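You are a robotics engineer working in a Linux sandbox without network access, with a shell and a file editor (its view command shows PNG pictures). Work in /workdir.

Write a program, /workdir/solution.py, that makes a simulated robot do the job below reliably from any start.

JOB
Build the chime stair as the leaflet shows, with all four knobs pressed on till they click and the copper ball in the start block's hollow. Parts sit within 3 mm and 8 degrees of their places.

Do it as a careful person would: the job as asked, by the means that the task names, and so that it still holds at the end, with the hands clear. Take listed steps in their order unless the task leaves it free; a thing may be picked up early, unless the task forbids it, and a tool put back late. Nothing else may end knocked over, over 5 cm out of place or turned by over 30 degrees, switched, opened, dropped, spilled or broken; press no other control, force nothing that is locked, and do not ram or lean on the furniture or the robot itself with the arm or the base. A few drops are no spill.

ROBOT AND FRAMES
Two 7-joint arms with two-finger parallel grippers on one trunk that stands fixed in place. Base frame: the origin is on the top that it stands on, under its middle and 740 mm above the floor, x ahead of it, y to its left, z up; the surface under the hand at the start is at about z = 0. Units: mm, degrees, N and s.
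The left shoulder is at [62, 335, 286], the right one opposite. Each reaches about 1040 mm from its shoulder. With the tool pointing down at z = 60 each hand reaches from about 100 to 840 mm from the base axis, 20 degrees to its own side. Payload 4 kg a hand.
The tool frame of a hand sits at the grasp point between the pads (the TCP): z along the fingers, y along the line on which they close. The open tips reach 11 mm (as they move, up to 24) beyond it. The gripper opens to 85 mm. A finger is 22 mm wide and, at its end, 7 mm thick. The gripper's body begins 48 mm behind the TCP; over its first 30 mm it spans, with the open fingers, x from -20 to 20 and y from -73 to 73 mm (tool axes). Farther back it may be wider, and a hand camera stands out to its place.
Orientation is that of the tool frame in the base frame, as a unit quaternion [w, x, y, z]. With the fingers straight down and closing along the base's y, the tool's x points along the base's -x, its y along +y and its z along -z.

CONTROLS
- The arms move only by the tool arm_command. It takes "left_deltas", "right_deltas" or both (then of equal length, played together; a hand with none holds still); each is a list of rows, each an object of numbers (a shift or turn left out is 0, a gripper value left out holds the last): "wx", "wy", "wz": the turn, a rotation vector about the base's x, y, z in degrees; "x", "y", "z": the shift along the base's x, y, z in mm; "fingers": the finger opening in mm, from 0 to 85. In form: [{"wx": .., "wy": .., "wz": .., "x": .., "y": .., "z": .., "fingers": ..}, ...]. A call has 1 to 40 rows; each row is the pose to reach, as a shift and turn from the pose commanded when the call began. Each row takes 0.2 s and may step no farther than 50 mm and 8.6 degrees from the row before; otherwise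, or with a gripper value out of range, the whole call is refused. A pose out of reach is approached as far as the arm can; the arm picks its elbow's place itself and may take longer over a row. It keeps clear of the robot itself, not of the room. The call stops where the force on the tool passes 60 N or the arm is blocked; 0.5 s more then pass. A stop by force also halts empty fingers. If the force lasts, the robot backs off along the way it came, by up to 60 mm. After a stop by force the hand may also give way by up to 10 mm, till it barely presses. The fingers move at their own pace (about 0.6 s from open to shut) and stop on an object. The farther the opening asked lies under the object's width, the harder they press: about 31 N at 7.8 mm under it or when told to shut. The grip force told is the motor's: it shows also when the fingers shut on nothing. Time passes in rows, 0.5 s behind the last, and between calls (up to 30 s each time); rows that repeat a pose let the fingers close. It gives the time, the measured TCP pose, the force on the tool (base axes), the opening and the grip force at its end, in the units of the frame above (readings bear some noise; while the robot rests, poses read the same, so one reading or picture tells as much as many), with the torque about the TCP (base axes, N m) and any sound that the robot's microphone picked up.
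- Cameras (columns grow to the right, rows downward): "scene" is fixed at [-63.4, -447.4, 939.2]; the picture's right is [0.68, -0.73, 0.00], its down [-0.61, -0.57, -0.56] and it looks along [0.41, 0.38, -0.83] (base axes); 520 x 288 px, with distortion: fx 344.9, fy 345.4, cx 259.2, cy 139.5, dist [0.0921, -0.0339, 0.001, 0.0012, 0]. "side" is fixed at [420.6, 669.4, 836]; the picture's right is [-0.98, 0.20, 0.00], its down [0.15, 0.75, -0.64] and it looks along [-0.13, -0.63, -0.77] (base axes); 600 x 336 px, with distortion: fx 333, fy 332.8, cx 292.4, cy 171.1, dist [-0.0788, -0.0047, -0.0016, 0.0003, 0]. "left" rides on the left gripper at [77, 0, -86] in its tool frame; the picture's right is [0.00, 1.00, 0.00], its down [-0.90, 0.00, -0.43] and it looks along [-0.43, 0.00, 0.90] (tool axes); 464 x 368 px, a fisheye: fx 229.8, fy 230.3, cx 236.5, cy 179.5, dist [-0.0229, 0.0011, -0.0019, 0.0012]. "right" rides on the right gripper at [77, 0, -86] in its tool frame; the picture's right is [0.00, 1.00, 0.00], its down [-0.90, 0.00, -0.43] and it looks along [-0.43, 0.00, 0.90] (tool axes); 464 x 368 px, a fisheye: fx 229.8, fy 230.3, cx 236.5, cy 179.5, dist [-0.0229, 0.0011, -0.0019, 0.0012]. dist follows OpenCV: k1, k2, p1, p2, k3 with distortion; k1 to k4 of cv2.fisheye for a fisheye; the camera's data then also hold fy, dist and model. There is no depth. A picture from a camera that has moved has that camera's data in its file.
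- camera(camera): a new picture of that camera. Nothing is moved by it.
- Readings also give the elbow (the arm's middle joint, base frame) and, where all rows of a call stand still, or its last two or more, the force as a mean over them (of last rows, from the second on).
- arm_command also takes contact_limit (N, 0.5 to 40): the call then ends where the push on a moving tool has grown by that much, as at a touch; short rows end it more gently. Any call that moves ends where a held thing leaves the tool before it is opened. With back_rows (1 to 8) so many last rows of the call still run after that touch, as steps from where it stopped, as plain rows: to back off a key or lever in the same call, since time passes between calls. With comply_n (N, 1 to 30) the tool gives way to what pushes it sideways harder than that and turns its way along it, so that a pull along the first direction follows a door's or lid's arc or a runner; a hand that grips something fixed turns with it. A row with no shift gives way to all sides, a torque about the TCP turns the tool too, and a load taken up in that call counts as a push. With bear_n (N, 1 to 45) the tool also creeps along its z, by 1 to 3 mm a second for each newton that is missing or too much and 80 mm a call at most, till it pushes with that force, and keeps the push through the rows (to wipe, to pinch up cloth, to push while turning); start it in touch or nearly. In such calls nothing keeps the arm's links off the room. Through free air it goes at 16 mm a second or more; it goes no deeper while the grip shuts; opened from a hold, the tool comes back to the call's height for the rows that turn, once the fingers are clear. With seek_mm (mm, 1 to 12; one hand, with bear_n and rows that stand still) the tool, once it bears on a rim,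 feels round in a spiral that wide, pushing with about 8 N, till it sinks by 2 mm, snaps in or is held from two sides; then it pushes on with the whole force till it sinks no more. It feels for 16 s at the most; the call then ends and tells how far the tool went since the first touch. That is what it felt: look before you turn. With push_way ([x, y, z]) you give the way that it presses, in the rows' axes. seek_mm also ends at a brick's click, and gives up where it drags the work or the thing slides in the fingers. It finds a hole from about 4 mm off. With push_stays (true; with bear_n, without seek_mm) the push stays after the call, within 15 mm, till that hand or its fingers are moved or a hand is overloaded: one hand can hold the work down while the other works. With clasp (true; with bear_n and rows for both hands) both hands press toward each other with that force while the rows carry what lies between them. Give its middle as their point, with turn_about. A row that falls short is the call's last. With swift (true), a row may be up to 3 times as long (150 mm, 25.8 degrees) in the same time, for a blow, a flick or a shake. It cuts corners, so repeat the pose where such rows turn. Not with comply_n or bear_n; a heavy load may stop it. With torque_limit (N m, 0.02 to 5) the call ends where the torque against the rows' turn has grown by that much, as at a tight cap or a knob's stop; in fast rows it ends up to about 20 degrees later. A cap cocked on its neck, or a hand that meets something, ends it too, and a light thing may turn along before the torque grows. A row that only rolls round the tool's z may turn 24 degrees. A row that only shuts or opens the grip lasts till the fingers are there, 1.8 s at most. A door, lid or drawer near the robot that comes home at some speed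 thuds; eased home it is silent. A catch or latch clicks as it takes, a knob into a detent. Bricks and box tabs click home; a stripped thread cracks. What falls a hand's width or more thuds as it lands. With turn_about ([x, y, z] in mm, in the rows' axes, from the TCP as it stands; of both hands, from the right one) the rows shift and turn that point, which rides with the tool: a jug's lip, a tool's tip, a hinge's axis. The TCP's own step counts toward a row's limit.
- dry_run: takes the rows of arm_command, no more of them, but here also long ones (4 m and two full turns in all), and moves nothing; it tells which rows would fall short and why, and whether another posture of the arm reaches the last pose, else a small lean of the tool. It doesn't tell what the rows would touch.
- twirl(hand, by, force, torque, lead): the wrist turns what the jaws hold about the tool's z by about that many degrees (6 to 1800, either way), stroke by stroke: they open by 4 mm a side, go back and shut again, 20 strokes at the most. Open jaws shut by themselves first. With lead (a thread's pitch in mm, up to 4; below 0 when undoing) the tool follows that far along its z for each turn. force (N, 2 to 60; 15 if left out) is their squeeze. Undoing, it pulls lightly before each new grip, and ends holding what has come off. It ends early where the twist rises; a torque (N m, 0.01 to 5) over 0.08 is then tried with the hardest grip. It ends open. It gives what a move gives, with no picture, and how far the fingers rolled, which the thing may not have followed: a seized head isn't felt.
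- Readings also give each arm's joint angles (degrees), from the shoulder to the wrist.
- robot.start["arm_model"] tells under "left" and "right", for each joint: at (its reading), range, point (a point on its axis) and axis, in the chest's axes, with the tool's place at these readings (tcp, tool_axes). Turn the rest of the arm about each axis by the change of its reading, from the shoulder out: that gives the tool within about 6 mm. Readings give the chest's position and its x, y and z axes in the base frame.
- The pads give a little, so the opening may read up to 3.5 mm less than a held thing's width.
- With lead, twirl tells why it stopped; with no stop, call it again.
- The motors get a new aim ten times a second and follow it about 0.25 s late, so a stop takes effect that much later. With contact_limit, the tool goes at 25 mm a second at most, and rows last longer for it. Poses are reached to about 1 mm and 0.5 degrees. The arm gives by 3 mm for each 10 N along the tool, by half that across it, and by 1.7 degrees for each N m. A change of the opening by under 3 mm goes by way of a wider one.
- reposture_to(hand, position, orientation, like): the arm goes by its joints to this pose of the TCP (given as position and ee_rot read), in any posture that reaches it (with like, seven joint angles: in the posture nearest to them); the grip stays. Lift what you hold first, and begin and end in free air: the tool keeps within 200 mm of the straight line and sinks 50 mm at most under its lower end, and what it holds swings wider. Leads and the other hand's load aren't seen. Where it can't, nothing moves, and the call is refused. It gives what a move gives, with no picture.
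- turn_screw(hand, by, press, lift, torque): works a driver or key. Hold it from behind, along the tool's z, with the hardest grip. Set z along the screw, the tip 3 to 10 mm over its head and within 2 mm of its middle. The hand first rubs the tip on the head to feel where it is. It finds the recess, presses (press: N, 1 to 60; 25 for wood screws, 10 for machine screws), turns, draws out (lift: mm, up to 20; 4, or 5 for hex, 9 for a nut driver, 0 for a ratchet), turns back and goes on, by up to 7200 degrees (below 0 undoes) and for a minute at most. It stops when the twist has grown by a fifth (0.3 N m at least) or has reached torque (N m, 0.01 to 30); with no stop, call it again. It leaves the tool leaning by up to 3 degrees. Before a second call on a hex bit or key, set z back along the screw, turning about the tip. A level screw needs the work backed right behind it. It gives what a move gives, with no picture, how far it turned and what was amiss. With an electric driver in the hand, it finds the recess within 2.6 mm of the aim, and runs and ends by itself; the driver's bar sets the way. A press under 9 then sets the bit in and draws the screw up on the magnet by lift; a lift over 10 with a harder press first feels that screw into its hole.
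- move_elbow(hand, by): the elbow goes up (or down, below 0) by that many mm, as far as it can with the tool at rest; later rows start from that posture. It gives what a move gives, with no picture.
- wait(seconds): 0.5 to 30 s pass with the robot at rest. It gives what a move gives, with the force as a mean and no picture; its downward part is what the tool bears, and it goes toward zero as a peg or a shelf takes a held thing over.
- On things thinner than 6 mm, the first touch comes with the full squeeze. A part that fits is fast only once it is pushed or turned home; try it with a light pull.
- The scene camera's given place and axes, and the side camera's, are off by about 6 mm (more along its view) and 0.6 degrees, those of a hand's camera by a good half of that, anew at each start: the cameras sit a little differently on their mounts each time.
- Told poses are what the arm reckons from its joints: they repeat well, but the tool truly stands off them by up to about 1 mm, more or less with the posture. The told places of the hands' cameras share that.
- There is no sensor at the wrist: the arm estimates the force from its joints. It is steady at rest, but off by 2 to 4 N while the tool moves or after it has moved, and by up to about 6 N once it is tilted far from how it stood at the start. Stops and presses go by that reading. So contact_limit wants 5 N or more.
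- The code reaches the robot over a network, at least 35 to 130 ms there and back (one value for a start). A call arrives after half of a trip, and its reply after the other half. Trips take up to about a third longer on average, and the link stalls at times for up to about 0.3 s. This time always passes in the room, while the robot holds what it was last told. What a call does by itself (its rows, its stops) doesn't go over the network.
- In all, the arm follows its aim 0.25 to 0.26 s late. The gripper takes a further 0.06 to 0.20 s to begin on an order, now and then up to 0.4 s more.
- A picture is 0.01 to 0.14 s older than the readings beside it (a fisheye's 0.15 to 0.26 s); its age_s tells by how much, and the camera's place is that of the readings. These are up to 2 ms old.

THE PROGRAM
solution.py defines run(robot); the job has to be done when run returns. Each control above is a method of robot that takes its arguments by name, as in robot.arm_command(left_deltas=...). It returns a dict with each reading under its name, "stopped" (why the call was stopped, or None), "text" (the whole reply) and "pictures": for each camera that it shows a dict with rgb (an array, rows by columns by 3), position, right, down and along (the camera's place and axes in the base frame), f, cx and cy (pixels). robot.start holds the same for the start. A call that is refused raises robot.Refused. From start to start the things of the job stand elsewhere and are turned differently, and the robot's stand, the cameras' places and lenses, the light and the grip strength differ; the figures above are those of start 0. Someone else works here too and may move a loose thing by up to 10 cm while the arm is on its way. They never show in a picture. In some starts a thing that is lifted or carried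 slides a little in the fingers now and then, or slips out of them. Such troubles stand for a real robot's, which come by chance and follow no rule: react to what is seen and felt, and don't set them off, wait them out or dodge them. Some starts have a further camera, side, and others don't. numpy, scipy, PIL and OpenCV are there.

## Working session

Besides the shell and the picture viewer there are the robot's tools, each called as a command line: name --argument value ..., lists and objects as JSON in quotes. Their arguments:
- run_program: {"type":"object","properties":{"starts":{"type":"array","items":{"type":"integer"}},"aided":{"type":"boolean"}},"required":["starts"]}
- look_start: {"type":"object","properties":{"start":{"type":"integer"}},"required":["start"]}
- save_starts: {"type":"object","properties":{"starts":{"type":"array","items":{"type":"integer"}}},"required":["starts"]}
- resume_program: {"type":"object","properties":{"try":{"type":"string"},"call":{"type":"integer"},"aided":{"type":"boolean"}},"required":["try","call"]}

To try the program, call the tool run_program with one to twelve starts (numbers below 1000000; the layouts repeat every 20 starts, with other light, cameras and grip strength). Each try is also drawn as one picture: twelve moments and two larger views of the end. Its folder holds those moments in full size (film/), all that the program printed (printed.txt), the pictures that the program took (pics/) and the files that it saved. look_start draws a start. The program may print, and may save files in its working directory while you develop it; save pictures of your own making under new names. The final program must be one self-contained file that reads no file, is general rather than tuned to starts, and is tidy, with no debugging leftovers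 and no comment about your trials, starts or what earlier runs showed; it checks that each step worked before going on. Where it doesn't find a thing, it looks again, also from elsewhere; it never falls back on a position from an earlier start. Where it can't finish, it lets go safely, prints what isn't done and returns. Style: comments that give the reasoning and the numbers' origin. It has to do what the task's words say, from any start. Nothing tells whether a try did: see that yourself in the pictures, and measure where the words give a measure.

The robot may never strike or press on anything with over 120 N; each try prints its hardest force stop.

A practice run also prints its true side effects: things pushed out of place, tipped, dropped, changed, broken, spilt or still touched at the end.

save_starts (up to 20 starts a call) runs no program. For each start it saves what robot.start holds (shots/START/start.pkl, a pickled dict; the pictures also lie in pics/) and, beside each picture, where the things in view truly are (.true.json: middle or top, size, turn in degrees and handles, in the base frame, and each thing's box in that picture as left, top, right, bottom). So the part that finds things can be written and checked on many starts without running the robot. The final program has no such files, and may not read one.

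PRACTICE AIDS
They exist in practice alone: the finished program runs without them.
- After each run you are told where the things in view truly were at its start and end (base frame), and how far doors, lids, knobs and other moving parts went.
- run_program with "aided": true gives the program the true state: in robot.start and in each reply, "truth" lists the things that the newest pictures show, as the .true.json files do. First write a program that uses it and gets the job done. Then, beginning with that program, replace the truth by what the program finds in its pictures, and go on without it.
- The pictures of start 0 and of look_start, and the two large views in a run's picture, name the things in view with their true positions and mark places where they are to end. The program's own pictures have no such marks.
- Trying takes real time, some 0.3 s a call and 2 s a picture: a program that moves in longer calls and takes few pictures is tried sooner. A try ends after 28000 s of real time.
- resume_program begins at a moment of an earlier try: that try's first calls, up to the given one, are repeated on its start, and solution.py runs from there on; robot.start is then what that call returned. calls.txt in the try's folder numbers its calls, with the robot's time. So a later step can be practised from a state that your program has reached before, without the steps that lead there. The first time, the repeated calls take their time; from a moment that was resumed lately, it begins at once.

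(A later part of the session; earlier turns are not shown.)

```bash
cd /workdir; cat src/a_frames.py src/b_shapes.py
```

```text
"""Build the chime stair with two arms and their hand cameras.

Every part is an edge model. It is found by sweeping that model over the pictures and
measured by fitting it to their edges. Just above its seat, the held part and the work are
measured in one picture, so that the errors of arm and camera cancel; force does the rest.

Lengths are in mm, angles in degrees, forces in N. Poses are 4 x 4 matrices. The parts'
sizes were measured by fitting these same models to close pictures from many sides.
"""
import collections
import functools
import itertools
import math
import re

import cv2
import numpy as np
from numpy.linalg import inv, norm
from scipy.spatial.transform import Rotation


# ---------------------------------------------------------------- poses

X, Y, Z = np.eye(3)


def placed(position, rotation):
    T = np.eye(4)
    T[:3, :3], T[:3, 3] = rotation.as_matrix(), position
    return T


def pose(x=0.0, y=0.0, z=0.0, wx=0.0, wy=0.0, wz=0.0):
    """The pose with this shift and this rotation vector."""
    return placed((x, y, z), Rotation.from_rotvec([wx, wy, wz], degrees=True))


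def numbers(T):
    """The inverse of pose()."""
    return np.r_[T[:3, 3], Rotation.from_matrix(T[:3, :3]).as_rotvec(degrees=True)]


def apply(T, points):
    return np.asarray(points, float) @ T[:3, :3].T + T[:3, 3]


def raised(T, height):
    return pose(z=height) @ T


def bearing(vector):
    """The direction of a vector, seen from above."""
    return math.degrees(math.atan2(vector[1], vector[0]))


def heading(T):
    return bearing(T[:3, 0])


def levelled(T, z):
    return pose(T[0, 3], T[1, 3], z, wz=heading(T))


def apart(A, B):
    """The level distance between two poses."""
    return norm(A[:2, 3] - B[:2, 3])


def turned(A, B):
    """The angle between two poses."""
    return norm(numbers(inv(A) @ B)[3:])


def tilt(T):
    return math.degrees(math.acos(np.clip(T[2, 2], -1, 1)))


def stood(up):
    """The shortest turn that makes the direction `up` point upward."""
    axis = unit(np.cross(up, Z) + 1e-6 * Y)
    return pose(0, 0, 0, *axis * math.degrees(math.acos(np.clip(unit(up)[2], -1, 1))))


def turns_about(point, *vectors):
    """No turn, and the turns by these rotation vectors about a point."""
    return [pose(*point, *vector) @ pose(*-np.array(point)) for vector in [(0, 0, 0), *vectors]]


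def by_first(entry):
    return entry[0]


def wrap(angle):
    return (angle + 180) % 360 - 180


def unit(v):
    return v / (norm(v, axis=-1, keepdims=True) + 1e-12)


def spoke(angle):
    return np.array([math.cos(math.radians(angle)), math.sin(math.radians(angle)), 0.0])


# ---------------------------------------------------------------- shapes

# An edge lies between a face and its neighbour. An OUTLINE shows while just one of the two is
# turned to the camera, a CREASE while both are, and a RIM whenever the face is. The light comes
# from above, so the last two need one face that is turned more upward than the other.
OUTLINE, RIM, CREASE = -1, 0, 1

# Tints: the mix of red, green and blue in which a face stands out from what is beside it.
LIGHT = (0.33, 0.33, 0.33)
DARK = (-0.33, -0.33, -0.33)
PLANK = (1.0, 0.0, -0.3)
WOOD = (0.8, 0.0, -0.8)
GREEN = (-0.5, 1.0, -0.5)
COPPER = (1.0, -0.2, -0.8)


class Shape:
    """Points on a thing's edges, for the cameras, and boxes that fill it, for hiding and
    for collisions. The origin is under its middle. It looks the same after `period` degrees."""

    def __init__(self, period=360, convex=False):
        self.period = period
        self.convex = convex                # if so, it can't hide an edge that faces the camera
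        self.edges = np.zeros((0, 13))      # point, face's normal, neighbour's normal, tint, kind
        self.solids = []                    # (pose, half sizes)
        self.hue = None                     # in degrees, where only its colour tells it from others

    def dot(self, point, face, neighbour, tint, kind):
        self.edges = np.vstack([self.edges, np.r_[point, face, neighbour, tint, kind]])

    def line(self, a, b, face, neighbour, tint, kind, spacing=3.0):
        a, b = np.asarray(a, float), np.asarray(b, float)
        count = max(1, round(norm(b - a) / spacing) - 1)
        for k in range(1, count + 1):
            self.dot(a + (b - a) * k / (count + 1), face, neighbour, tint, kind)

    def rectangle(self, T, a, b, tint, kind, hollow=False, inset=0.0, spacing=3.0):
        """The edge of a face 2a by 2b in the xy plane of T, or of a hollow in that plane."""
        for out, along, far, half in ((X, Y, a, b), (Y, X, b, a)):
            for s in (-1, 1):
                ends = apply(T, [s * far * out + e * (half - inset) * along for e in (-1, 1)])
                outward = T[:3, :3] @ out * (-s if hollow else s)
                self.line(*ends, T[:3, 2], outward, tint, kind, spacing)

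    def ring(self, centre, radius, tint, kind, hollow=False, count=16):
        for out in map(spoke, np.arange(count) * 360 / count):
            self.dot(centre + radius * out, Z, -out if hollow else out, tint, kind)

    def solid(self, xs, ys, zs, T=np.eye(4)):
        spans = np.array([xs, ys, zs], float)
        self.solids.append((T @ pose(*spans.mean(1)), np.ptp(spans, axis=1) / 2))

    def brick(self, a, b, height, tint, kinds):
        """The edges of a box 2a by 2b that stands on the origin."""
        for kind in kinds:
            self.rectangle(pose(z=height), a, b, tint, kind)
            self.rectangle(pose(wx=180), a, b, tint, kind)
            for u, v in itertools.product((-X, X), (-Y, Y)):
                self.line(a * u + b * v, a * u + b * v + height * Z, u, v, tint, kind)

    def wall(self, x, y, radius, bottom, top, tint, spacing=2.5):
        """The outline of an upright cylinder, as that of a prism of 24 sides."""
        for angle in range(0, 360, 15):
            low, high = (np.array([x, y, z]) + radius * spoke(angle) for z in (bottom, top))
            self.line(low, high, spoke(angle + 7.5), spoke(angle - 7.5), tint, OUTLINE, spacing)

    def drum(self, x, y, radius, bottom, top, tint=None):
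        """An upright cylinder. Its solid is a prism of 4 or 8 sides; with a tint, it has edges."""
        if radius < 4:
            self.solid((x - radius, x + radius), (y - radius, y + radius), (bottom, top))
        else:
            a, b = radius * 0.92, radius * 0.38
            for angle in (0, 45, 90, 135):
                self.solid((-a, a), (-b, b), (bottom, top), pose(x, y, wz=angle))
        if tint is not None:
            self.wall(x, y, radius, bottom, top, tint)
            self.ring((x, y, top), radius, tint, OUTLINE, count=24)
            for out in map(spoke, range(0, 360, 15)):
                self.dot((x, y, bottom) + radius * out, out, -Z, tint, OUTLINE)

    def add(self, other, T):
        """Make another shape, at T, a piece of this one."""
        edges = other.edges.copy()
        edges[:, :3] = apply(T, edges[:, :3])
        for k in (3, 6):
            edges[:, k:k + 3] = edges[:, k:k + 3] @ T[:3, :3].T
        self.edges = np.vstack([self.edges, edges])
        self.solids += [(T @ S, half) for S, half in other.solids]

    def turned_to(self, sight, up):
        """The edges that the light brings out. The face that comes first is, for an outline, the
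        one turned more towards `sight`, and for a crease the one turned more upward."""
        edges = self.edges.copy()
        kind, fold = edges[:, 12], edges[:, 3:6] - edges[:, 6:9]
        swap = (kind == OUTLINE) & ((sight * fold).sum(1) < 0) | (kind == CREASE) & (fold @ up < 0)
        edges[swap, 3:9] = np.roll(edges[swap, 3:9], 3, axis=1)
        return edges[(kind == OUTLINE) | (edges[:, 3:6] @ up > 0.3)]

    def facing(self, eye, up):
        """The edge points that show from `eye`, if nothing is in the way."""
        edges = self.turned_to(eye - self.edges[:, :3], up)
        face, neighbour = (((eye - edges[:, :3]) * edges[:, k:k + 3]).sum(1) for k in (3, 6))
        return edges[(face > 0) & (neighbour * edges[:, 12] >= 0)]

    def lying(self, up):
        """The pose in which it lies on the origin with its direction `up` upward."""
        T = stood(up)
        x, y, _ = apply(T, self.middle)
        return pose(-x, -y, -apply(T, self.edges[:, :3])[:, 2].min()) @ T

    def middle(self):
        return (self.skin.min(0) + self.skin.max(0)) / 2

    def skin(self):
        """Points all over the solids, close together on the small ones."""
        points = []
        for T, half in self.solids:
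            spacing = np.clip(half.min(), 4, 12)
            axes = [np.linspace(-h, h, 2 + int(2 * h / spacing)) for h in half]
            grid = np.stack(np.meshgrid(*axes), -1).reshape(-1, 3)
            points.append(apply(T, grid[(np.abs(grid) > half - 1e-6).any(1)]))
        return np.vstack(points)


class Sphere(Shape):
    def __init__(self, radius, tint):
        super().__init__(period=0, convex=True)
        self.radius = radius
        self.ring((0, 0, radius), radius, tint, RIM, count=24)
        self.drum(0, 0, radius, 0, 2 * radius)

    def facing(self, eye, up):
        """A ball's outline is the ring that lies across the line of sight. Its outermost
        0.45 mm mirror the surroundings and so lose their colour."""
        sight = unit(eye - self.radius * Z)
        across = unit(np.cross(sight, [0.6, 0.8, 0.0]))
        edges = self.edges.copy()
        edges[:, 6:9] = self.edges[:, 6:8] @ np.array([across, np.cross(sight, across)])
        edges[:, 3:6] = sight
        edges[:, :3] = self.radius * Z + (self.radius - 0.45) * edges[:, 6:9]
        return edges


BASE_TOP = 22.0
SEAT = 16.0             # height of the floors of grooves and pockets
TRAY_FLOOR, TRAY_RIM, RAILS = 4.0, 10.5, 13.0
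CLIPS = 88.5            # the stringers wait 27 to either side of this line on their tray
STEP = 27.0             # length of a stringer's step; each is 8 lower than the last
WASHER = 2.0            # a bar rests on washers this high
GROOVES = [pose(0, s * 35.3, SEAT, wz=-s * 4.88) for s in (-1, 1)]
BAR_LENGTHS = (150.0, 141.6, 133.6, 122.5, 115.7, 106.1)
BAR_COLOURS = {         # hue and tint
    'red': (2, (1.0, -0.5, -0.5)), 'orange': (27, (0.8, 0.0, -0.8)),
    'yellow': (53, (0.5, 0.5, -1.0)), 'green': (136, (-0.8, 0.8, 0.0)),
    'blue': (220, (-0.8, 0.0, 0.8)), 'purple': (272, (0.2, -0.9, 0.7))}
EYES = (np.array([-98.0, 0, 57]), np.array([98.0, 0, 0]))       # undersides of a fence's eyes
EYE_HEIGHT = 14.0
EYE_FACES = [pose(*eye + EYE_HEIGHT * Z) for eye in EYES] + [pose(*eye, wy=180) for eye in EYES]
RAIL = pose(z=35.6, wy=16.2)        # the middle of a fence's rail, with x along it
POST = 21.8             # a post stands this high over its collar
HOLLOW = 3.0            # depth of the ball's hollow


def step_top(k):
    return 64.0 - 8 * k


def base_shape():
    """x runs from START to END; the grooves draw together towards END."""
    shape = Shape()
    top = pose(z=BASE_TOP)
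    shape.rectangle(top, 134.5, 74.5, PLANK, RIM, inset=6, spacing=5)
    for groove in GROOVES:
        shape.rectangle(raised(groove, BASE_TOP - SEAT), 81.5, 6.35, PLANK, RIM, hollow=True)
    shape.rectangle(top @ pose(-106), 22.4, 25.45, PLANK, RIM, hollow=True)
    shape.rectangle(top @ pose(106), 21.4, 25.45, PLANK, RIM, hollow=True)
    shape.solid((-135, 135), (-75, 75), (0, BASE_TOP))
    return shape


def stringer_shape():
    """x runs from the high end to the low one."""
    shape = Shape()
    for k in range(6):
        top, a, b = step_top(k), (k - 3) * STEP, (k - 2) * STEP
        pin = (k - 2.5) * 27.1
        shape.solid((a, b), (-6, 6), (0, top))
        shape.drum(pin, 0, 1.7, top, top + 12)
        shape.ring((pin, 0, top + WASHER), 5.0, DARK, OUTLINE, count=12)
        shape.ring((pin, 0, top), 5.0, DARK, CREASE, count=12)
        for side in (-Y, Y):
            shape.line((a, 0, top) + 6 * side, (b, 0, top) + 6 * side, Z, side, WOOD, OUTLINE)
            shape.line((a, 0, top) + 6 * side, (b, 0, top) + 6 * side, Z, side, PLANK, CREASE)
            shape.line((a, 0, 0) + 6 * side, (b, 0, 0) + 6 * side, side, -Z, WOOD, OUTLINE, 7)
        shape.line((b, -6, top), (b, 6, top), Z, X, PLANK, CREASE, 2)
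    for end, top in ((-X, step_top(0)), (X, step_top(5))):
        foot = 81 * end
        shape.line(foot - 6 * Y, foot + 6 * Y, end, -Z, WOOD, OUTLINE, 2)
        shape.line(foot + (0, -6, top), foot + (0, 6, top), Z, end, WOOD, OUTLINE, 2)
        for side in (-Y, Y):
            shape.line(foot + 6 * side, foot + 6 * side + top * Z, end, side, WOOD, OUTLINE)
    shape.line((-81, -6, step_top(0)), (-81, 6, step_top(0)), Z, -X, PLANK, CREASE, 2)
    return shape


def bar_shape(k, hue, tint):
    """The bar for step k; it is long along y, and its holes match the pins on that step."""
    shape = Shape(period=180)
    shape.hue, half = hue, BAR_LENGTHS[k] / 2
    shape.brick(11, half, 5, tint, [OUTLINE])
    shape.solid((-11, 11), (-half, half), (0, 5))
    holes = Shape()
    for s in (-1, 1):
        holes.ring((0, s * (35.35 - (k - 2.5) * 2.305), 0), 2.55, DARK, RIM, count=12)
    for face in (pose(z=5), pose(wy=180)):
        shape.add(holes, face)
    return shape


def add_posts(shape, x, foot, collar):
    """Two posts, each with a collar on which a fence's eye rests."""
    for y in (-16, 16):
        shape.drum(x, y, 7, foot, collar)
        shape.ring((x, y, collar), 7, LIGHT, RIM)
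        shape.drum(x, y, 3, collar, collar + POST - 1)
        shape.wall(x, y, 3, collar, collar + POST - 1, LIGHT)
        shape.ring((x, y, collar + POST - 0.5), 2.8, LIGHT, OUTLINE, count=12)


def block_shape():
    shape = Shape()
    shape.brick(22, 25, 78, LIGHT, [OUTLINE, CREASE])
    shape.solid((-22, 22), (-25, 25), (0, 78))
    shape.ring((-12, 0, 78), 6.6, LIGHT, RIM, hollow=True)
    add_posts(shape, 8, 78, 84.7)
    return shape


def box_shape():
    shape = Shape()
    shape.brick(21, 25, 25, LIGHT, [OUTLINE, CREASE])
    shape.rectangle(pose(z=25), 18, 22, LIGHT, RIM, hollow=True)
    for s in (-1, 1):
        shape.solid((s * 18, s * 21), (-25, 25), (0, 25))
        shape.solid((-21, 21), (s * 22, s * 25), (0, 25))
    shape.solid((-21, 21), (-25, 25), (0, 3))
    add_posts(shape, -8, 3, 27.7)
    return shape


def fence_shape():
    """Two eyes and, between them, a round rail."""
    shape, hole, rail = Shape(), Shape(), Shape()
    hole.ring((0, 0, 0), 3.4, GREEN, RIM, hollow=True, count=12)
    for x, y, z in EYES:
        shape.drum(x, y, 7, z, z + EYE_HEIGHT, GREEN)
    for face in EYE_FACES:
        shape.add(hole, face)
    rail.wall(0, 0, 4.25, -92, 92, GREEN, spacing=4)
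    rail.solid((-3.9, 3.9), (-4, 4), (-95, 95))
    shape.add(rail, RAIL @ pose(wy=90))
    return shape


def fence_stand_shape():
    """The two pegs on which a fence waits; its origin is the fence's."""
    shape = Shape()
    for x, y, z in EYES:
        shape.drum(x, y, 7, -6, z - 2)
        shape.drum(x, y, 1.5, z, z + 10)
    return shape


def knob_shape():
    shape = Shape(period=0, convex=True)
    shape.drum(0, 0, 7.5, 0, 13, DARK)
    return shape


def leaflet_shape():
    """An A3 sheet on a wedge that leans it back by 30 degrees; the origin is its foot."""
    shape = Shape()
    sheet = pose(wy=-60) @ pose(148.5)
    shape.rectangle(sheet, 148.5, 210, LIGHT, RIM, spacing=10)
    shape.edges = shape.edges[shape.edges[:, 2] < 200]
    shape.solid((-148.5, 148.5), (-210, 210), (-120, 0), sheet)
    shape.solid((90, 200), (-210, 210), (0, 150))
    return shape


def walls_shape():
    """The two walls that meet at the table's far right corner."""
    shape = Shape()
    shape.solid((0, 300), (-300, 1500), (0, 1500))
    shape.solid((-1000, 300), (-300, 0), (0, 1500))
    return shape


def tray_shape():
    """A floor and a thin rim. The edges are those of the dark tray."""
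    shape, a, b = Shape(period=180), 143, 148.5
    shape.rectangle(pose(z=TRAY_RIM), a, b, DARK, OUTLINE, inset=6, spacing=8)
    shape.solid((-a, a), (-b, b), (0, TRAY_FLOOR))
    for angle, far, half in ((0, a, b), (90, b, a), (180, a, b), (270, b, a)):
        side = pose(wz=angle)
        foot = apply(side, [(far, 6 - half, 0), (far, half - 6, 0)])
        shape.line(*foot, side[:3, 0], -Z, DARK, OUTLINE, 8)
        shape.solid((far - 3, far), (-half, half), (0, TRAY_RIM), side)
    return shape


def pale_tray_shape():
    """It has two rails for the bars, and two pairs of clips for each stringer."""
    shape = tray_shape()
    for y in (-82, -41):
        shape.solid((-140, 140), (y - 3, y + 3), (0, RAILS))
    for x, y, s in itertools.product((-55, 55), (CLIPS - 27, CLIPS + 27), (-1, 1)):
        shape.solid((x - 10, x + 10), (y + 6.5 * s, y + 9.5 * s), (0, 12))
    return shape


def mounts_shape():
    """The table, the robot's trunk with its pole, and the columns of the two arms."""
    shape = Shape()
    shape.solid((-200, 1200), (-1200, 1200), (-100, 0))
    shape.drum(0, 0, 54, 0, 140)
    shape.drum(-10, 0, 35, 0, 900)
    for y in (-330, 330):
        shape.drum(60, y, 54, 0, 340)
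    return shape


def link_shape(length):
    """A link is 46 in radius; the rest is the room that one arm leaves the other."""
    shape = Shape()
    shape.drum(0, 0, 100, -60, length + 60)
    return shape


def idle_hand_shape():
    """All that a hand and its camera take up, and 35 to spare."""
    shape = Shape()
    shape.drum(0, 0, 135, -365, 25)
    return shape


def tip_reach(gap):
    """How far the finger tips stand beyond the TCP: they swing on links 57 mm long."""
    return math.sqrt(57.15 ** 2 - (gap / 2 - 5.2) ** 2) - 32.8


@functools.lru_cache(maxsize=None)
def hand_shape(gap):
    """Gripper, camera and wrist, in the tool's frame; the last two with 5 mm to spare."""
    shape = Shape()
    tip, pad = tip_reach(gap), gap / 2
    for s in (-1, 1):
        shape.solid((-11, 11), (s * pad, s * (pad + 7)), (tip - 6, tip))
        shape.solid((-11, 11), (s * pad, s * (pad + 13.5)), (tip - 40, tip - 6))
        shape.solid((-16, 16), (s * (pad + 3), s * (pad + 27)), (tip - 62, tip - 36))
        shape.solid((-20, 20), (s * (pad / 2 + 4), s * (pad / 2 + 50)), (-60, tip - 58))
    shape.solid((-20, 20), (-73, 73), (-85, -55))
    shape.solid((-61, 103), (-27, 27), (-127, -79))
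    shape.solid((-53, 85), (-53, 53), (-177, -133))
    shape.drum(0, 0, 46, -133, -80)
    shape.drum(0, 0, 51, -365, -133)
    return shape


class Solids:
    """The solids of several (shape, pose) pairs, ready for tests with many points."""

    def __init__(self, placed):
        solids = [(T @ S, half) for shape, T in placed for S, half in shape.solids]
        self.centre = np.array([T[:3, 3] for T, _ in solids]).reshape(-1, 3)
        self.axes = np.array([T[:3, :3] for T, _ in solids]).reshape(-1, 3, 3)
        self.half = np.array([half for _, half in solids]).reshape(-1, 3)

    def near(self, low, high):
        """Those that may reach into the box between two corners."""
        extent = np.einsum('kij,kj->ki', np.abs(self.axes), self.half)
        some = ((self.centre + extent > low) & (self.centre - extent < high)).all(1)
        return self.centre[some, None], self.axes[some], self.half[some, None]

    def clearance(self, points, enough):
        """The least distance from the points to a solid (below 0: inside), up to `enough`."""
        least = enough
        for centre, axes, half in zip(*self.near(points.min(0) - enough, points.max(0) + enough)):
            out = np.abs((points - centre) @ axes) - half
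            worst = out.max(1)
            close = worst < least
            if close.any():
                outside = norm(np.maximum(out[close], 0), axis=1)
                least = min(least, (outside + np.minimum(worst[close], 0)).min())
        return least

    def hide(self, points, eye, margin):
        """Which points are hidden from `eye` by a solid that is grown by `margin`."""
        ends = np.vstack([points, eye])
        centre, axes, half = self.near(ends.min(0) - 2, ends.max(0) + 2)
        start = (points - centre) @ axes
        way = (eye - centre) @ axes - start + 1e-9
        a, b = (-half - margin - start) / way, (half + margin - start) / way
        enter, leave = np.minimum(a, b).max(2), np.maximum(a, b).min(2)
        return ((enter < leave) & (leave > 0) & (enter < 1)).any(0)


class Relief:
    """A map of how high the things stand, each grown by `margin` to all sides. It leaves out
    those that are too tall to pass over."""

    CELL, FIRST = 4.0, np.array([-400.0, -1100.0])

    def __init__(self, placed, margin):
        self.heights = np.zeros((350, 550), np.float32)
        solids = Solids(placed)
        for centre, axes, half in zip(solids.centre, solids.axes, solids.half + self.CELL / 2):
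            extent = np.abs(axes) @ half
            if self.CELL < centre[2] + extent[2] < 300:
                (i0, i1), (j0, j1) = self.cells(np.array([centre - extent, centre + extent]))
                cells = np.dstack(np.mgrid[i0:i1 + 1, j0:j1 + 1]) * self.CELL + self.FIRST
                start = cells @ axes[:2] - centre @ axes        # upright lines through the cells
                a, b = ((s * half - start) / (axes[2] + 1e-9) for s in (-1, 1))
                enter, leave = np.minimum(a, b).max(2), np.maximum(a, b).min(2)
                patch = self.heights[i0:i1 + 1, j0:j1 + 1]
                patch[:] = np.maximum(patch, (leave - self.CELL / 2) * (enter < leave))
        disc = cv2.getStructuringElement(cv2.MORPH_ELLIPSE, [2 * round(margin / self.CELL) + 1] * 2)
        self.heights = cv2.dilate(self.heights, disc)

    def cells(self, points):
        cells = np.round((points[:, :2] - self.FIRST) / self.CELL).astype(int)
        return tuple(np.clip(cells, 0, np.array(self.heights.shape) - 1).T)

    def under(self, points):
        return self.heights[self.cells(points)]
```

```bash
cd /workdir; cat src/c_vision.py src/d_arm.py
```

```text
# ---------------------------------------------------------------- vision

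CAMERA = pose(77, 0, -86, wy=-25.5) @ pose(wz=90)       # a hand camera, in its tool's frame


class Guess:
    """A pose to be fitted, and how far it may be off along and about the axes of `pivot`,
    a frame that rides with it."""

    def __init__(self, T, spread, pivot=np.eye(4)):
        self.pivot = pivot
        self.frame = self.prior = T @ pivot
        self.spread = np.array(spread, float)

    @property
    def T(self):
        return self.frame @ inv(self.pivot)

    def strayed(self):
        return numbers(inv(self.prior) @ self.frame)


class View:
    """A picture of a hand's fisheye camera."""

    def __init__(self, picture, tcp, mount, gap):
        self.focal = np.array([picture['f'], picture['fy']])
        self.middle = np.array([picture['cx'], picture['cy']])
        self.distortion = np.array(picture['dist'], float)
        # The camera's axes are told more finely than the tool's; the place is the tool's.
        axes = np.array([picture['right'], picture['down'], picture['along']]).T
        self.tool = placed(tcp, Rotation.from_matrix(axes @ CAMERA[:3, :3].T))
        self.mount = mount                  # how the camera truly sits, against its told place
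        self.error = Guess(np.eye(4), [0.4] * 3 + [0.08] * 3)       # the arm's own error here
        rgb = np.asarray(picture['rgb'], np.float32)
        self.light = rgb * rgb / 255        # blurred edges are even-sided only in linear light
        self.log = np.log(rgb + 8)          # steps in this don't depend on lamp or colour cast
        self.free = self.free_area(gap)

    @property
    def T(self):
        return self.tool @ CAMERA @ self.error.T @ self.mount.T

    @property
    def eye(self):
        return self.T[:3, 3]

    def project(self, points):
        q = apply(inv(self.T), points)
        r = np.hypot(q[..., 0], q[..., 1]) + 1e-9
        angle = np.arctan2(r, q[..., 2])
        bent = angle * np.polyval(np.r_[self.distortion[::-1], 1], angle * angle)
        return q[..., :2] * (bent / r)[..., None] * self.focal + self.middle

    def free_area(self, gap):
        """The pixels inside the lens's circle that don't show the hand itself."""
        free = np.zeros(self.log.shape[:2], np.uint8)
        cv2.circle(free, tuple(int(v) for v in self.middle), int(1.05 * self.focal[0]), 1, -1)
        free[:3] = free[-3:] = free[:, :3] = free[:, -3:] = 0
        corners = np.array(list(itertools.product((-1, 0, 1), repeat=3)))
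        for T, half in hand_shape(round(gap)).solids[:9]:
            pixels = self.project(apply(self.tool @ T, corners * half))
            cv2.fillConvexPoly(free, cv2.convexHull(pixels.round().astype(np.int32)), 0)
        return cv2.erode(free, np.ones((7, 7), np.uint8))

    def sample(self, image, pixels, mode=cv2.INTER_LINEAR):
        return cv2.remap(image, pixels.astype(np.float32), None, mode)

    def shows(self, points):
        pixels = self.project(np.reshape(points, (-1, 1, 3)))
        return self.sample(self.free, pixels, cv2.INTER_NEAREST)[:, 0] > 0

    def hue_miss(self, shape, T):
        """How far the hue of a shape's middle is from what it should be. Where a channel is
        burnt out, the hue is false; so the dimmer half of the points is asked."""
        points = apply(T, shape.skin * [0.6, 0.8, 1])
        points = points[self.shows(points)]
        if len(points) < len(shape.skin) / 4:
            return math.nan
        rgb = np.sqrt(self.sample(self.light, self.project(points[:, None]))[:, 0])
        dim = np.median(rgb[rgb.max(1) <= np.median(rgb.max(1))], axis=0)
        return abs(wrap(cv2.cvtColor(dim[None, None], cv2.COLOR_RGB2HSV)[0, 0, 0] - shape.hue))

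    def shade(self, points, T, others):
        """How dark some points of a level face show, if the face is at T; None unless all of it
        is in view, and at 20 degrees or more. The even slope of the hand's shadow is taken out."""
        plane, points = points + Z, apply(T, points)
        if (unit(self.eye - points[0]) @ T[:3, 2] < 0.34 or not self.shows(points).all()
                or others.hide(points, self.eye, -0.5).any()):
            return None
        light = self.sample(self.log, self.project(points[:, None]))[:, 0].mean(1)
        return plane @ np.linalg.lstsq(plane, light, rcond=None)[0] - light

    def is_screened(self, shape, T, others):
        """Whether other things stand in front of a good part of a shape."""
        return others.hide(apply(T, shape.skin) + Z, self.eye, 0.5).mean() > 0.25

    def table_corner(self):
        """The table is bluer than the walls, by 4 to 10 percent. Ahead and to the right, find
        where that ends. None if the picture doesn't show it."""
        xs, ys = np.arange(150.0, 900, 5), np.arange(-200.0, -900, -5)
        pixels = self.project(np.dstack([*np.meshgrid(xs, ys), np.zeros((len(ys), len(xs)))]))
        blue = self.sample(self.log @ np.float32([-1, 0.5, 0.5]), pixels)
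        free = self.sample(self.free, pixels, cv2.INTER_NEAREST) > 0

        def foot(ticks, lines, masks):
            # The upper quartile of a line is the table's, even if a tray lies across most of it.
            profile = [np.percentile(line[mask], 75) if mask.sum() > 8 else math.nan
                       for line, mask in zip(lines, masks)]
            fall = np.nan_to_num(np.convolve(profile, [-1] * 6 + [1] * 6, 'valid') / 6)
            steps = np.flatnonzero(fall > 0.02)         # the last one is the wall's
            return ticks[steps[-1] + 2] if len(steps) else None

        y = foot(ys, blue[:, xs < 650], free[:, xs < 650])
        if y is None:
            return None
        rows = (ys > y + 20) & (ys < y + 250)
        x = foot(xs[xs > 600], blue[rows][:, xs > 600].T, free[rows][:, xs > 600].T)
        return None if x is None else pose(x, y)

    def find_edges(self, shape, T, others, reach):
        """Look across each visible edge of a shape, within `reach` pixels, for the step in its
        tint. Gives the points, the edges' normals in the picture, the offsets in pixels, and
        weights from 0 (no step) to 1 (a step of about a fifth of the brightness)."""
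        edges = shape.facing(apply(inv(T), self.eye), T[2, :3])
        points = apply(T, edges[:, :3])
        face, out = edges[:, 3:6] @ T[:3, :3].T, edges[:, 6:9] @ T[:3, :3].T
        pixels = self.project(points)
        along = self.project(points + unit(np.cross(face, out))) - pixels
        seen = self.shows(points) & (norm(along, axis=1) > 0.2)
        seen[seen] = ~others.hide(points[seen], self.eye, np.array([1.2, 1.2, -1.0]))
        if not shape.convex:
            seen[seen] = ~Solids([(shape, T)]).hide(points[seen], self.eye, -0.5)
        if not seen.any():
            return np.zeros((0, 3)), np.zeros((0, 2)), np.zeros(0), np.zeros(0)
        edges, points, pixels, along = edges[seen], points[seen], pixels[seen], unit(along[seen])
        normal = along[:, ::-1] * [-1, 1]
        normal *= np.sign(((self.project(points + out[seen]) - pixels) * normal).sum(1))[:, None]

        at = np.arange(-reach - 2, reach + 2.01, 0.5)
        across = pixels[:, None] + at[:, None] * normal[:, None]
        # On the shiny ball, the highlight would outweigh the outline in linear light.
        shiny = isinstance(shape, Sphere)
        image = self.log if shiny else self.light
        colour = sum(self.sample(image, across + k * along[:, None]) for k in (-1.2, 0, 1.2))
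        value = (colour * edges[:, None, 9:12]).sum(2)
        fall = value[:, :-4] + value[:, 1:-3] - value[:, 3:-1] - value[:, 4:]
        at = at[2:-2]
        peak = (fall[:, 1:-1] >= fall[:, :-2]) & (fall[:, 1:-1] > fall[:, 2:])
        liking = np.where(peak, fall[:, 1:-1] * np.exp(-(at[1:-1] / reach) ** 2), 0)
        rows, best = np.arange(len(points)), liking.argmax(1) + 1
        before, top, after = (fall[rows, best + k] for k in (-1, 0, 1))
        offset = at[best] + 0.25 * (before - after) / np.minimum(before - 2 * top + after, -1e-6)
        contrast = top / (3 if shiny else colour[rows, best + 2].mean(1) + 10)
        weight = np.clip(contrast / 0.25 - 0.15, 0, 1) * (liking.max(1) > 0)
        return points, normal, np.where(weight > 0, offset, 0), weight

    def sweep(self, shape, centre, radius, z, yaws=None, keep=4):
        """Slide and turn a shape's level edges over the plane at height z, within a square
        round `centre`. Gives the poses that match best."""
        edges = shape.turned_to(Z, Z)
        edges = edges[(edges[:, 5] > 0.05) & (edges[:, 8] < 0.3) | (edges[:, 8] < -0.95)]
        edges = edges[::1 + len(edges) // 260]
        size = norm(edges[:, :2], axis=1).max()
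        cell = float(np.clip(size / 20, 1.5, 4))
        cells, rim = 2 * int(radius / cell) + 1, int(size / cell) + 2
        ticks = (np.arange(cells + 2 * rim) - rim - cells // 2) * cell
        gx, gy = np.meshgrid(centre[0] + ticks, centre[1] + ticks)
        # An edge at the foot of a side shows on the camera's side, like a crease at its top.
        foot = edges[:, 8] < -0.95
        normals = np.where(foot[:, None], edges[:, 3:5], edges[:, 6:8])
        kinds = np.where(foot, CREASE, edges[:, 12])
        slopes, answers = {}, {}

        def answer(level, tint, kind, sector):
            """Real part: the step in this direction. Imaginary part: whether it is in view."""
            if (level, tint) not in slopes:
                pixels = self.project(np.dstack([gx, gy, np.full_like(gx, z + level)]))
                image = self.sample(self.log @ np.float32(tint), pixels)
                slopes[level, tint] = (np.gradient(cv2.GaussianBlur(image, (0, 0), 0.8)),
                                       self.sample(self.free, pixels, cv2.INTER_NEAREST) > 0)
            if (level, tint, kind, sector) not in answers:
                (dy, dx), free = slopes[level, tint]
                nx, ny, _ = spoke(sector * 22.5)
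                free = free & (kind * (nx * (self.eye[0] - gx) + ny * (self.eye[1] - gy)) >= 0)
                step = np.tanh(-(nx * dx + ny * dy) / 0.08)
                answers[level, tint, kind, sector] = (free * (step + 1j)).astype(np.complex64)
            return answers[level, tint, kind, sector]

        if yaws is None:
            yaws = np.arange(0, max(shape.period, 1), min(10, 80 * cell / size))
        keys = [(4 * round(e[2] / 4), tuple(e[9:12]), kind) for e, kind in zip(edges, kinds)]
        best, best_yaw = np.full((cells, cells), -1.0), np.zeros((cells, cells))
        for yaw in yaws:
            places = (apply(pose(wz=yaw), edges[:, :3]) / cell).round().astype(int) + rim
            sectors = np.round((np.degrees(np.arctan2(*normals.T[::-1])) + yaw) / 22.5) % 16
            total = np.zeros((cells, cells), np.complex64)
            for (i, j, _), key, sector in zip(places, keys, sectors):
                total += answer(*key, sector)[j:j + cells, i:i + cells]
            score = total.real / (total.imag + 0.2 * len(edges))
            best_yaw[score > best] = yaw
            best = np.maximum(best, score)
        found = []
        for _ in range(keep):
            j, i = np.unravel_index(best.argmax(), best.shape)
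            if best[j, i] > 0.15:
                found.append(pose(gx[0, i + rim], gy[j + rim, 0], z, wz=best_yaw[j, i]))
            cv2.circle(best, (int(i), int(j)), int(min(size + 3, 20) / cell), -1, -1)
        return found


def fit(views, things, others=(), reaches=(5, 3, 2, 1.5), calibrate=False):
    """Move the guesses in `things`, a list of (shape, Guess), until their edges lie on those
    in the views: robust Gauss-Newton, with a search that narrows from round to round.
    `others` are (shape, pose) pairs that may stand in the way. With `calibrate`, the camera's
    mount and the arm's error in each view are fitted too.
    Gives for each thing the share of its visible edge points that were met; a thing of which
    little is in view gets a low share."""
    guesses = [guess for _, guess in things]
    if calibrate:
        guesses += [view.error for view in views] + list({view.mount for view in views})
    column = {guess: 6 * k for k, guess in enumerate(guesses)}
    # Blur and shadows make a thing look a little fatter or leaner than it is, which must not be
    # taken for its distance. So each gets one more unknown: that growth, of 0.3 pixels or so.
    growth = np.zeros(len(things))
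    stiffness = np.concatenate([*(guess.spread for guess in guesses), growth + 0.3]) ** -2.0
    for reach in reaches:
        slopes, offsets, weights, owners = [], [], [], []
        for k, (shape, guess) in enumerate(things):
            rest = Solids([*others, *((s, g.T) for s, g in things if g is not guess)])
            for view in views:
                points, normal, offset, weight = view.find_edges(shape, guess.T, rest, reach)
                pixels = view.project(points)
                pull = np.stack([((view.project(points + 0.1 * axis) - pixels) * normal).sum(1)
                                 for axis in (X, Y, Z)], 1) / 0.1
                slope = np.zeros((len(points), len(stiffness)))
                slope[:, k - len(things)] = 1
                for link, T, sign in ((guess, guess.frame, 1), (view.error, view.T, -1),
                                      (view.mount, view.T, -1)):
                    if link in column:
                        lever = np.radians(np.cross(points - T[:3, 3], pull))
                        slope[:, column[link]:column[link] + 6] = sign * np.hstack(
                            [pull @ T[:3, :3], lever @ T[:3, :3]])
                slopes.append(slope)
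                offsets.append(offset)
                weights.append(weight)
                owners.append(np.full(len(points), k))
        J, offset, weight, owner = map(np.concatenate, (slopes, offsets, weights, owners))
        strayed = np.concatenate([*(guess.strayed() for guess in guesses), growth])
        step, miss = np.zeros(len(stiffness)), offset * 0
        for _ in range(8):
            # Neighbouring points share their errors, so each counts as good to 0.7 pixels only.
            trust = weight / (1 + (miss / max(0.4, reach / 5)) ** 2) / 0.7 ** 2
            step = np.linalg.solve(J.T @ (J * trust[:, None]) + np.diag(stiffness),
                                   J.T @ (trust * offset) - stiffness * strayed)
            miss = offset - J @ step
        for guess in guesses:
            guess.frame = guess.frame @ pose(*step[column[guess]:column[guess] + 6])
    met = np.minimum(2 * weight, 1) * (np.abs(miss) < 0.8)
    return [met[owner == k].sum() / ((owner == k).sum() + np.clip(len(shape.edges) / 20, 8, 15))
            for k, (shape, _) in enumerate(things)]


# ---------------------------------------------------------------- arms

class Trouble(Exception):
    """A step didn't go as planned."""


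# From the robot's arm model: the links from shoulder to elbow, to wrist, to TCP.
UPPER_ARM, FOREARM, HAND = 421.0, 314.5, 310.0

OPEN_BY = 13            # the fingers pass a part this much wider than it is
SQUEEZE = 8             # asking for this much less than the width gives the full 31 N


def downward(x, y, z, facing):
    """The tool pointing down, with its camera on the side that `facing` tells."""
    return pose(x, y, z, wz=facing) @ pose(wx=180)


def way_up(T):
    """The direction in which a hand comes and goes: as upright as can be along its pads."""
    return unit(Z - T[2, 1] * T[:3, 1])


def backed(T, distance):
    return pose(*distance * way_up(T)) @ T


class Arm:
    def __init__(self, robot, side):
        self.robot, self.side = robot, side
        self.sign = 1 if side == 'left' else -1
        self.shoulder = np.array([60.0, 330 * self.sign, 286])
        self.mount = Guess(np.eye(4), [4] * 3 + [0.5] * 3)
        self.load = None                    # the part in its fingers
        self.parked = True
        self.read(robot.start)

    def read(self, reply):
        w, x, y, z = reply[self.side + '_ee_rot']
        self.T = placed(reply[self.side + '_position'], Rotation.from_quat([x, y, z, w]))
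        self.gap = reply[self.side + '_finger_gap']
        self.clicked = bool(re.search('heard:.*(snap|click)', reply['text']))
        self.force = np.array(reply[self.side + '_contact_force'])  #DBG
        log(self, reply)  #DBG
        if self.load and not self.holds(self.load.grip):
            self.load.last_seen, self.load.strayed = self.T @ self.load.held, True
            self.load = None
            self.look()  #DBG
            raise Trouble('it slipped out of the fingers')
        return reply.get('stopped')

    def call(self, control, **arguments):
        """Use one of the robot's controls. Tells why it stopped early, if it did."""
        try:
            return self.read(getattr(self.robot, control)(**arguments))
        except self.robot.Refused as refusal:
            raise Trouble(f'the robot refused a move ({refusal})') from None

    def holds(self, grip, slack=2.5):
        """The pads give, so the opening reads up to 3.5 mm under the width."""
        return -4.5 < self.gap - grip.width < slack

    def posture(self, T):
        """The joint angles for a pose with the elbow straight up, where it is clear of the
        walls and the work; None if that needs a joint within a few degrees of its end."""
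        wrist = T[:3, 3] - HAND * T[:3, 2] - self.shoulder
        cosine = (wrist @ wrist - UPPER_ARM ** 2 - FOREARM ** 2) / (2 * UPPER_ARM * FOREARM)
        if not -0.8 < cosine < 0.93:
            return None
        elbow = math.acos(cosine)
        lift = (math.atan2(math.hypot(*wrist[:2]), wrist[2])
                - math.atan2(FOREARM * math.sin(elbow), UPPER_ARM + FOREARM * cosine))
        swing, lift, elbow = np.degrees([math.atan2(wrist[1], wrist[0]), lift, elbow])
        R = (pose(wz=swing) @ pose(wy=lift + elbow))[:3, :3].T @ T[:3, :3]
        twist, bend, roll = np.degrees([math.atan2(R[1, 2], R[0, 2]), math.acos(R[2, 2]),
                                        math.atan2(R[2, 1], -R[2, 0])])
        s = self.sign
        joints = np.array([-s * swing, lift, 0, elbow, s * twist, bend, wrap(s * roll + 180)])
        if abs(swing) > 130 or abs(twist) > 110 or not 12 < bend < 112 or abs(joints[6]) > 166:
            return None
        return joints

    def links(self, joints):
        """The poses of upper arm, forearm and tool: the inverse of posture()."""
        swing, lift, _, elbow, twist, bend, roll = joints
        s = self.sign
        upper = pose(*self.shoulder, wz=-s * swing) @ pose(wy=lift)
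        fore = upper @ pose(z=UPPER_ARM, wy=elbow)
        wrist = fore @ pose(z=FOREARM, wz=s * twist) @ pose(wy=bend)
        return upper, fore, wrist @ pose(z=HAND, wz=s * roll - 180)

    def body(self, T, hand):
        """The arm with its tool at T, as (shape, pose) pairs."""
        joints = self.posture(T)
        links = [] if joints is None else self.links(joints)
        return [(hand, T), *zip(map(link_shape, (UPPER_ARM, FOREARM)), links)]

    def room(self, T, gap, solids, enough):
        """The hand's clearance at T and on the way down to it, up to `enough`."""
        if self.posture(T) is None or self.posture(raised(T, 120)) is None:
            return -math.inf
        skin = apply(T, hand_shape(round(gap)).skin)
        for height in (1.5, 20, 50):        # the tips may come close to what is under them
            if enough > 0:
                enough = solids.clearance(skin + height * way_up(T), enough)
        return enough

    def room_to_grip(self, T, grip, solids):
        """The same for the open hand and for the nearly shut one, which must catch nothing else."""
        room = self.room(T, grip.width + OPEN_BY, solids, 3.0)
        skin = apply(backed(T, 1.5), hand_shape(round(grip.width + 3)).skin)
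        return solids.clearance(skin, room) if room > 0 else room

    def command(self, rows, fingers=None, **options):
        keys = ('x', 'y', 'z', 'wx', 'wy', 'wz')
        grip = {} if fingers is None else {'fingers': float(fingers)}
        options[self.side + '_deltas'] = [dict(zip(keys, map(float, row)), **grip) for row in rows]
        note('cmd', len(rows), np.round(rows[-1], 2), fingers, {k: v for k, v in options.items() if 'deltas' not in k})  #DBG
        return self.call('arm_command', **options)

    def glide(self, shift, turn=(0, 0, 0), step=25.0, **options):
        """A straight move in rows of at most `step` mm, and one more to settle."""
        count = min(39, max(1, math.ceil(norm(shift) / step), math.ceil(norm(turn) / 8)))
        rows = [np.r_[shift, turn] * min(k / count, 1) for k in range(1, count + 2)]
        return self.command(rows, **options)

    def move(self, goal, **options):
        """Rows count from the pose that was last asked for. If something had held the tool off
        that, it takes a second move, and a careful one, to get there."""
        for _ in range(2):
            turn = Rotation.from_matrix(goal[:3, :3] @ self.T[:3, :3].T).as_rotvec(degrees=True)
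            stopped = self.glide(goal[:3, 3] - self.T[:3, 3], turn, **options)
            if stopped or norm(goal[:3, 3] - self.T[:3, 3]) < 6:
                return stopped
            options['contact_limit'] = 10
        raise Trouble('the arm fell short')

    def descend(self, goal, step=5):
        """Go down to where nothing should be, ready to stop at a touch."""
        stopped = self.move(goal, step=step, contact_limit=10)
        if stopped and norm(goal[:3, 3] - self.T[:3, 3]) > 2.5:
            raise Trouble('something is in the way')
        return stopped

    def trim(self, position, point=(0, 0, 0), within=0.3):
        """Friction in the joints leaves the tool half a mm off or more. Nudge it until `point`,
        which rides with it, is at `position`."""
        for _ in range(4):
            miss = position - apply(self.T, point)
            if norm(miss[:2]) < within and abs(miss[2]) < 0.8:
                return
            self.glide(0.7 * miss)

    def swing(self, goal):
        """Go by the joints. Unlike long rows, this doesn't let the elbow wander off."""
        x, y, z, w = Rotation.from_matrix(goal[:3, :3]).as_quat().tolist()
        note('swing', numbers(goal)[:3].round(), round(heading(goal)), self.posture(goal).round())  #DBG
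        stopped = self.call('reposture_to', hand=self.side, position=goal[:3, 3].tolist(),
                            orientation=[w, x, y, z], like=self.posture(goal).tolist())
        if stopped:
            raise Trouble(stopped)

    def fingers(self, gap):
        self.command(np.zeros((2, 6)), fingers=max(0, gap))

    def let_go(self, away):
        """Open the fingers by less than they took to pass the part, and draw them clear."""
        self.load = None
        self.fingers(self.gap + OPEN_BY - 3)
        self.glide(55 * away, step=12)

    def look(self):
        """The arm creeps on for a moment after a move, and a picture is a quarter second old."""
        self.call('wait', seconds=0.5)
        picture = self.robot.camera(camera=self.side)['pictures'][self.side]
        view = View(picture, self.T[:3, 3], self.mount, self.gap)
        keep(view, self, picture)  #DBG
        self.T = view.tool
        return view
```

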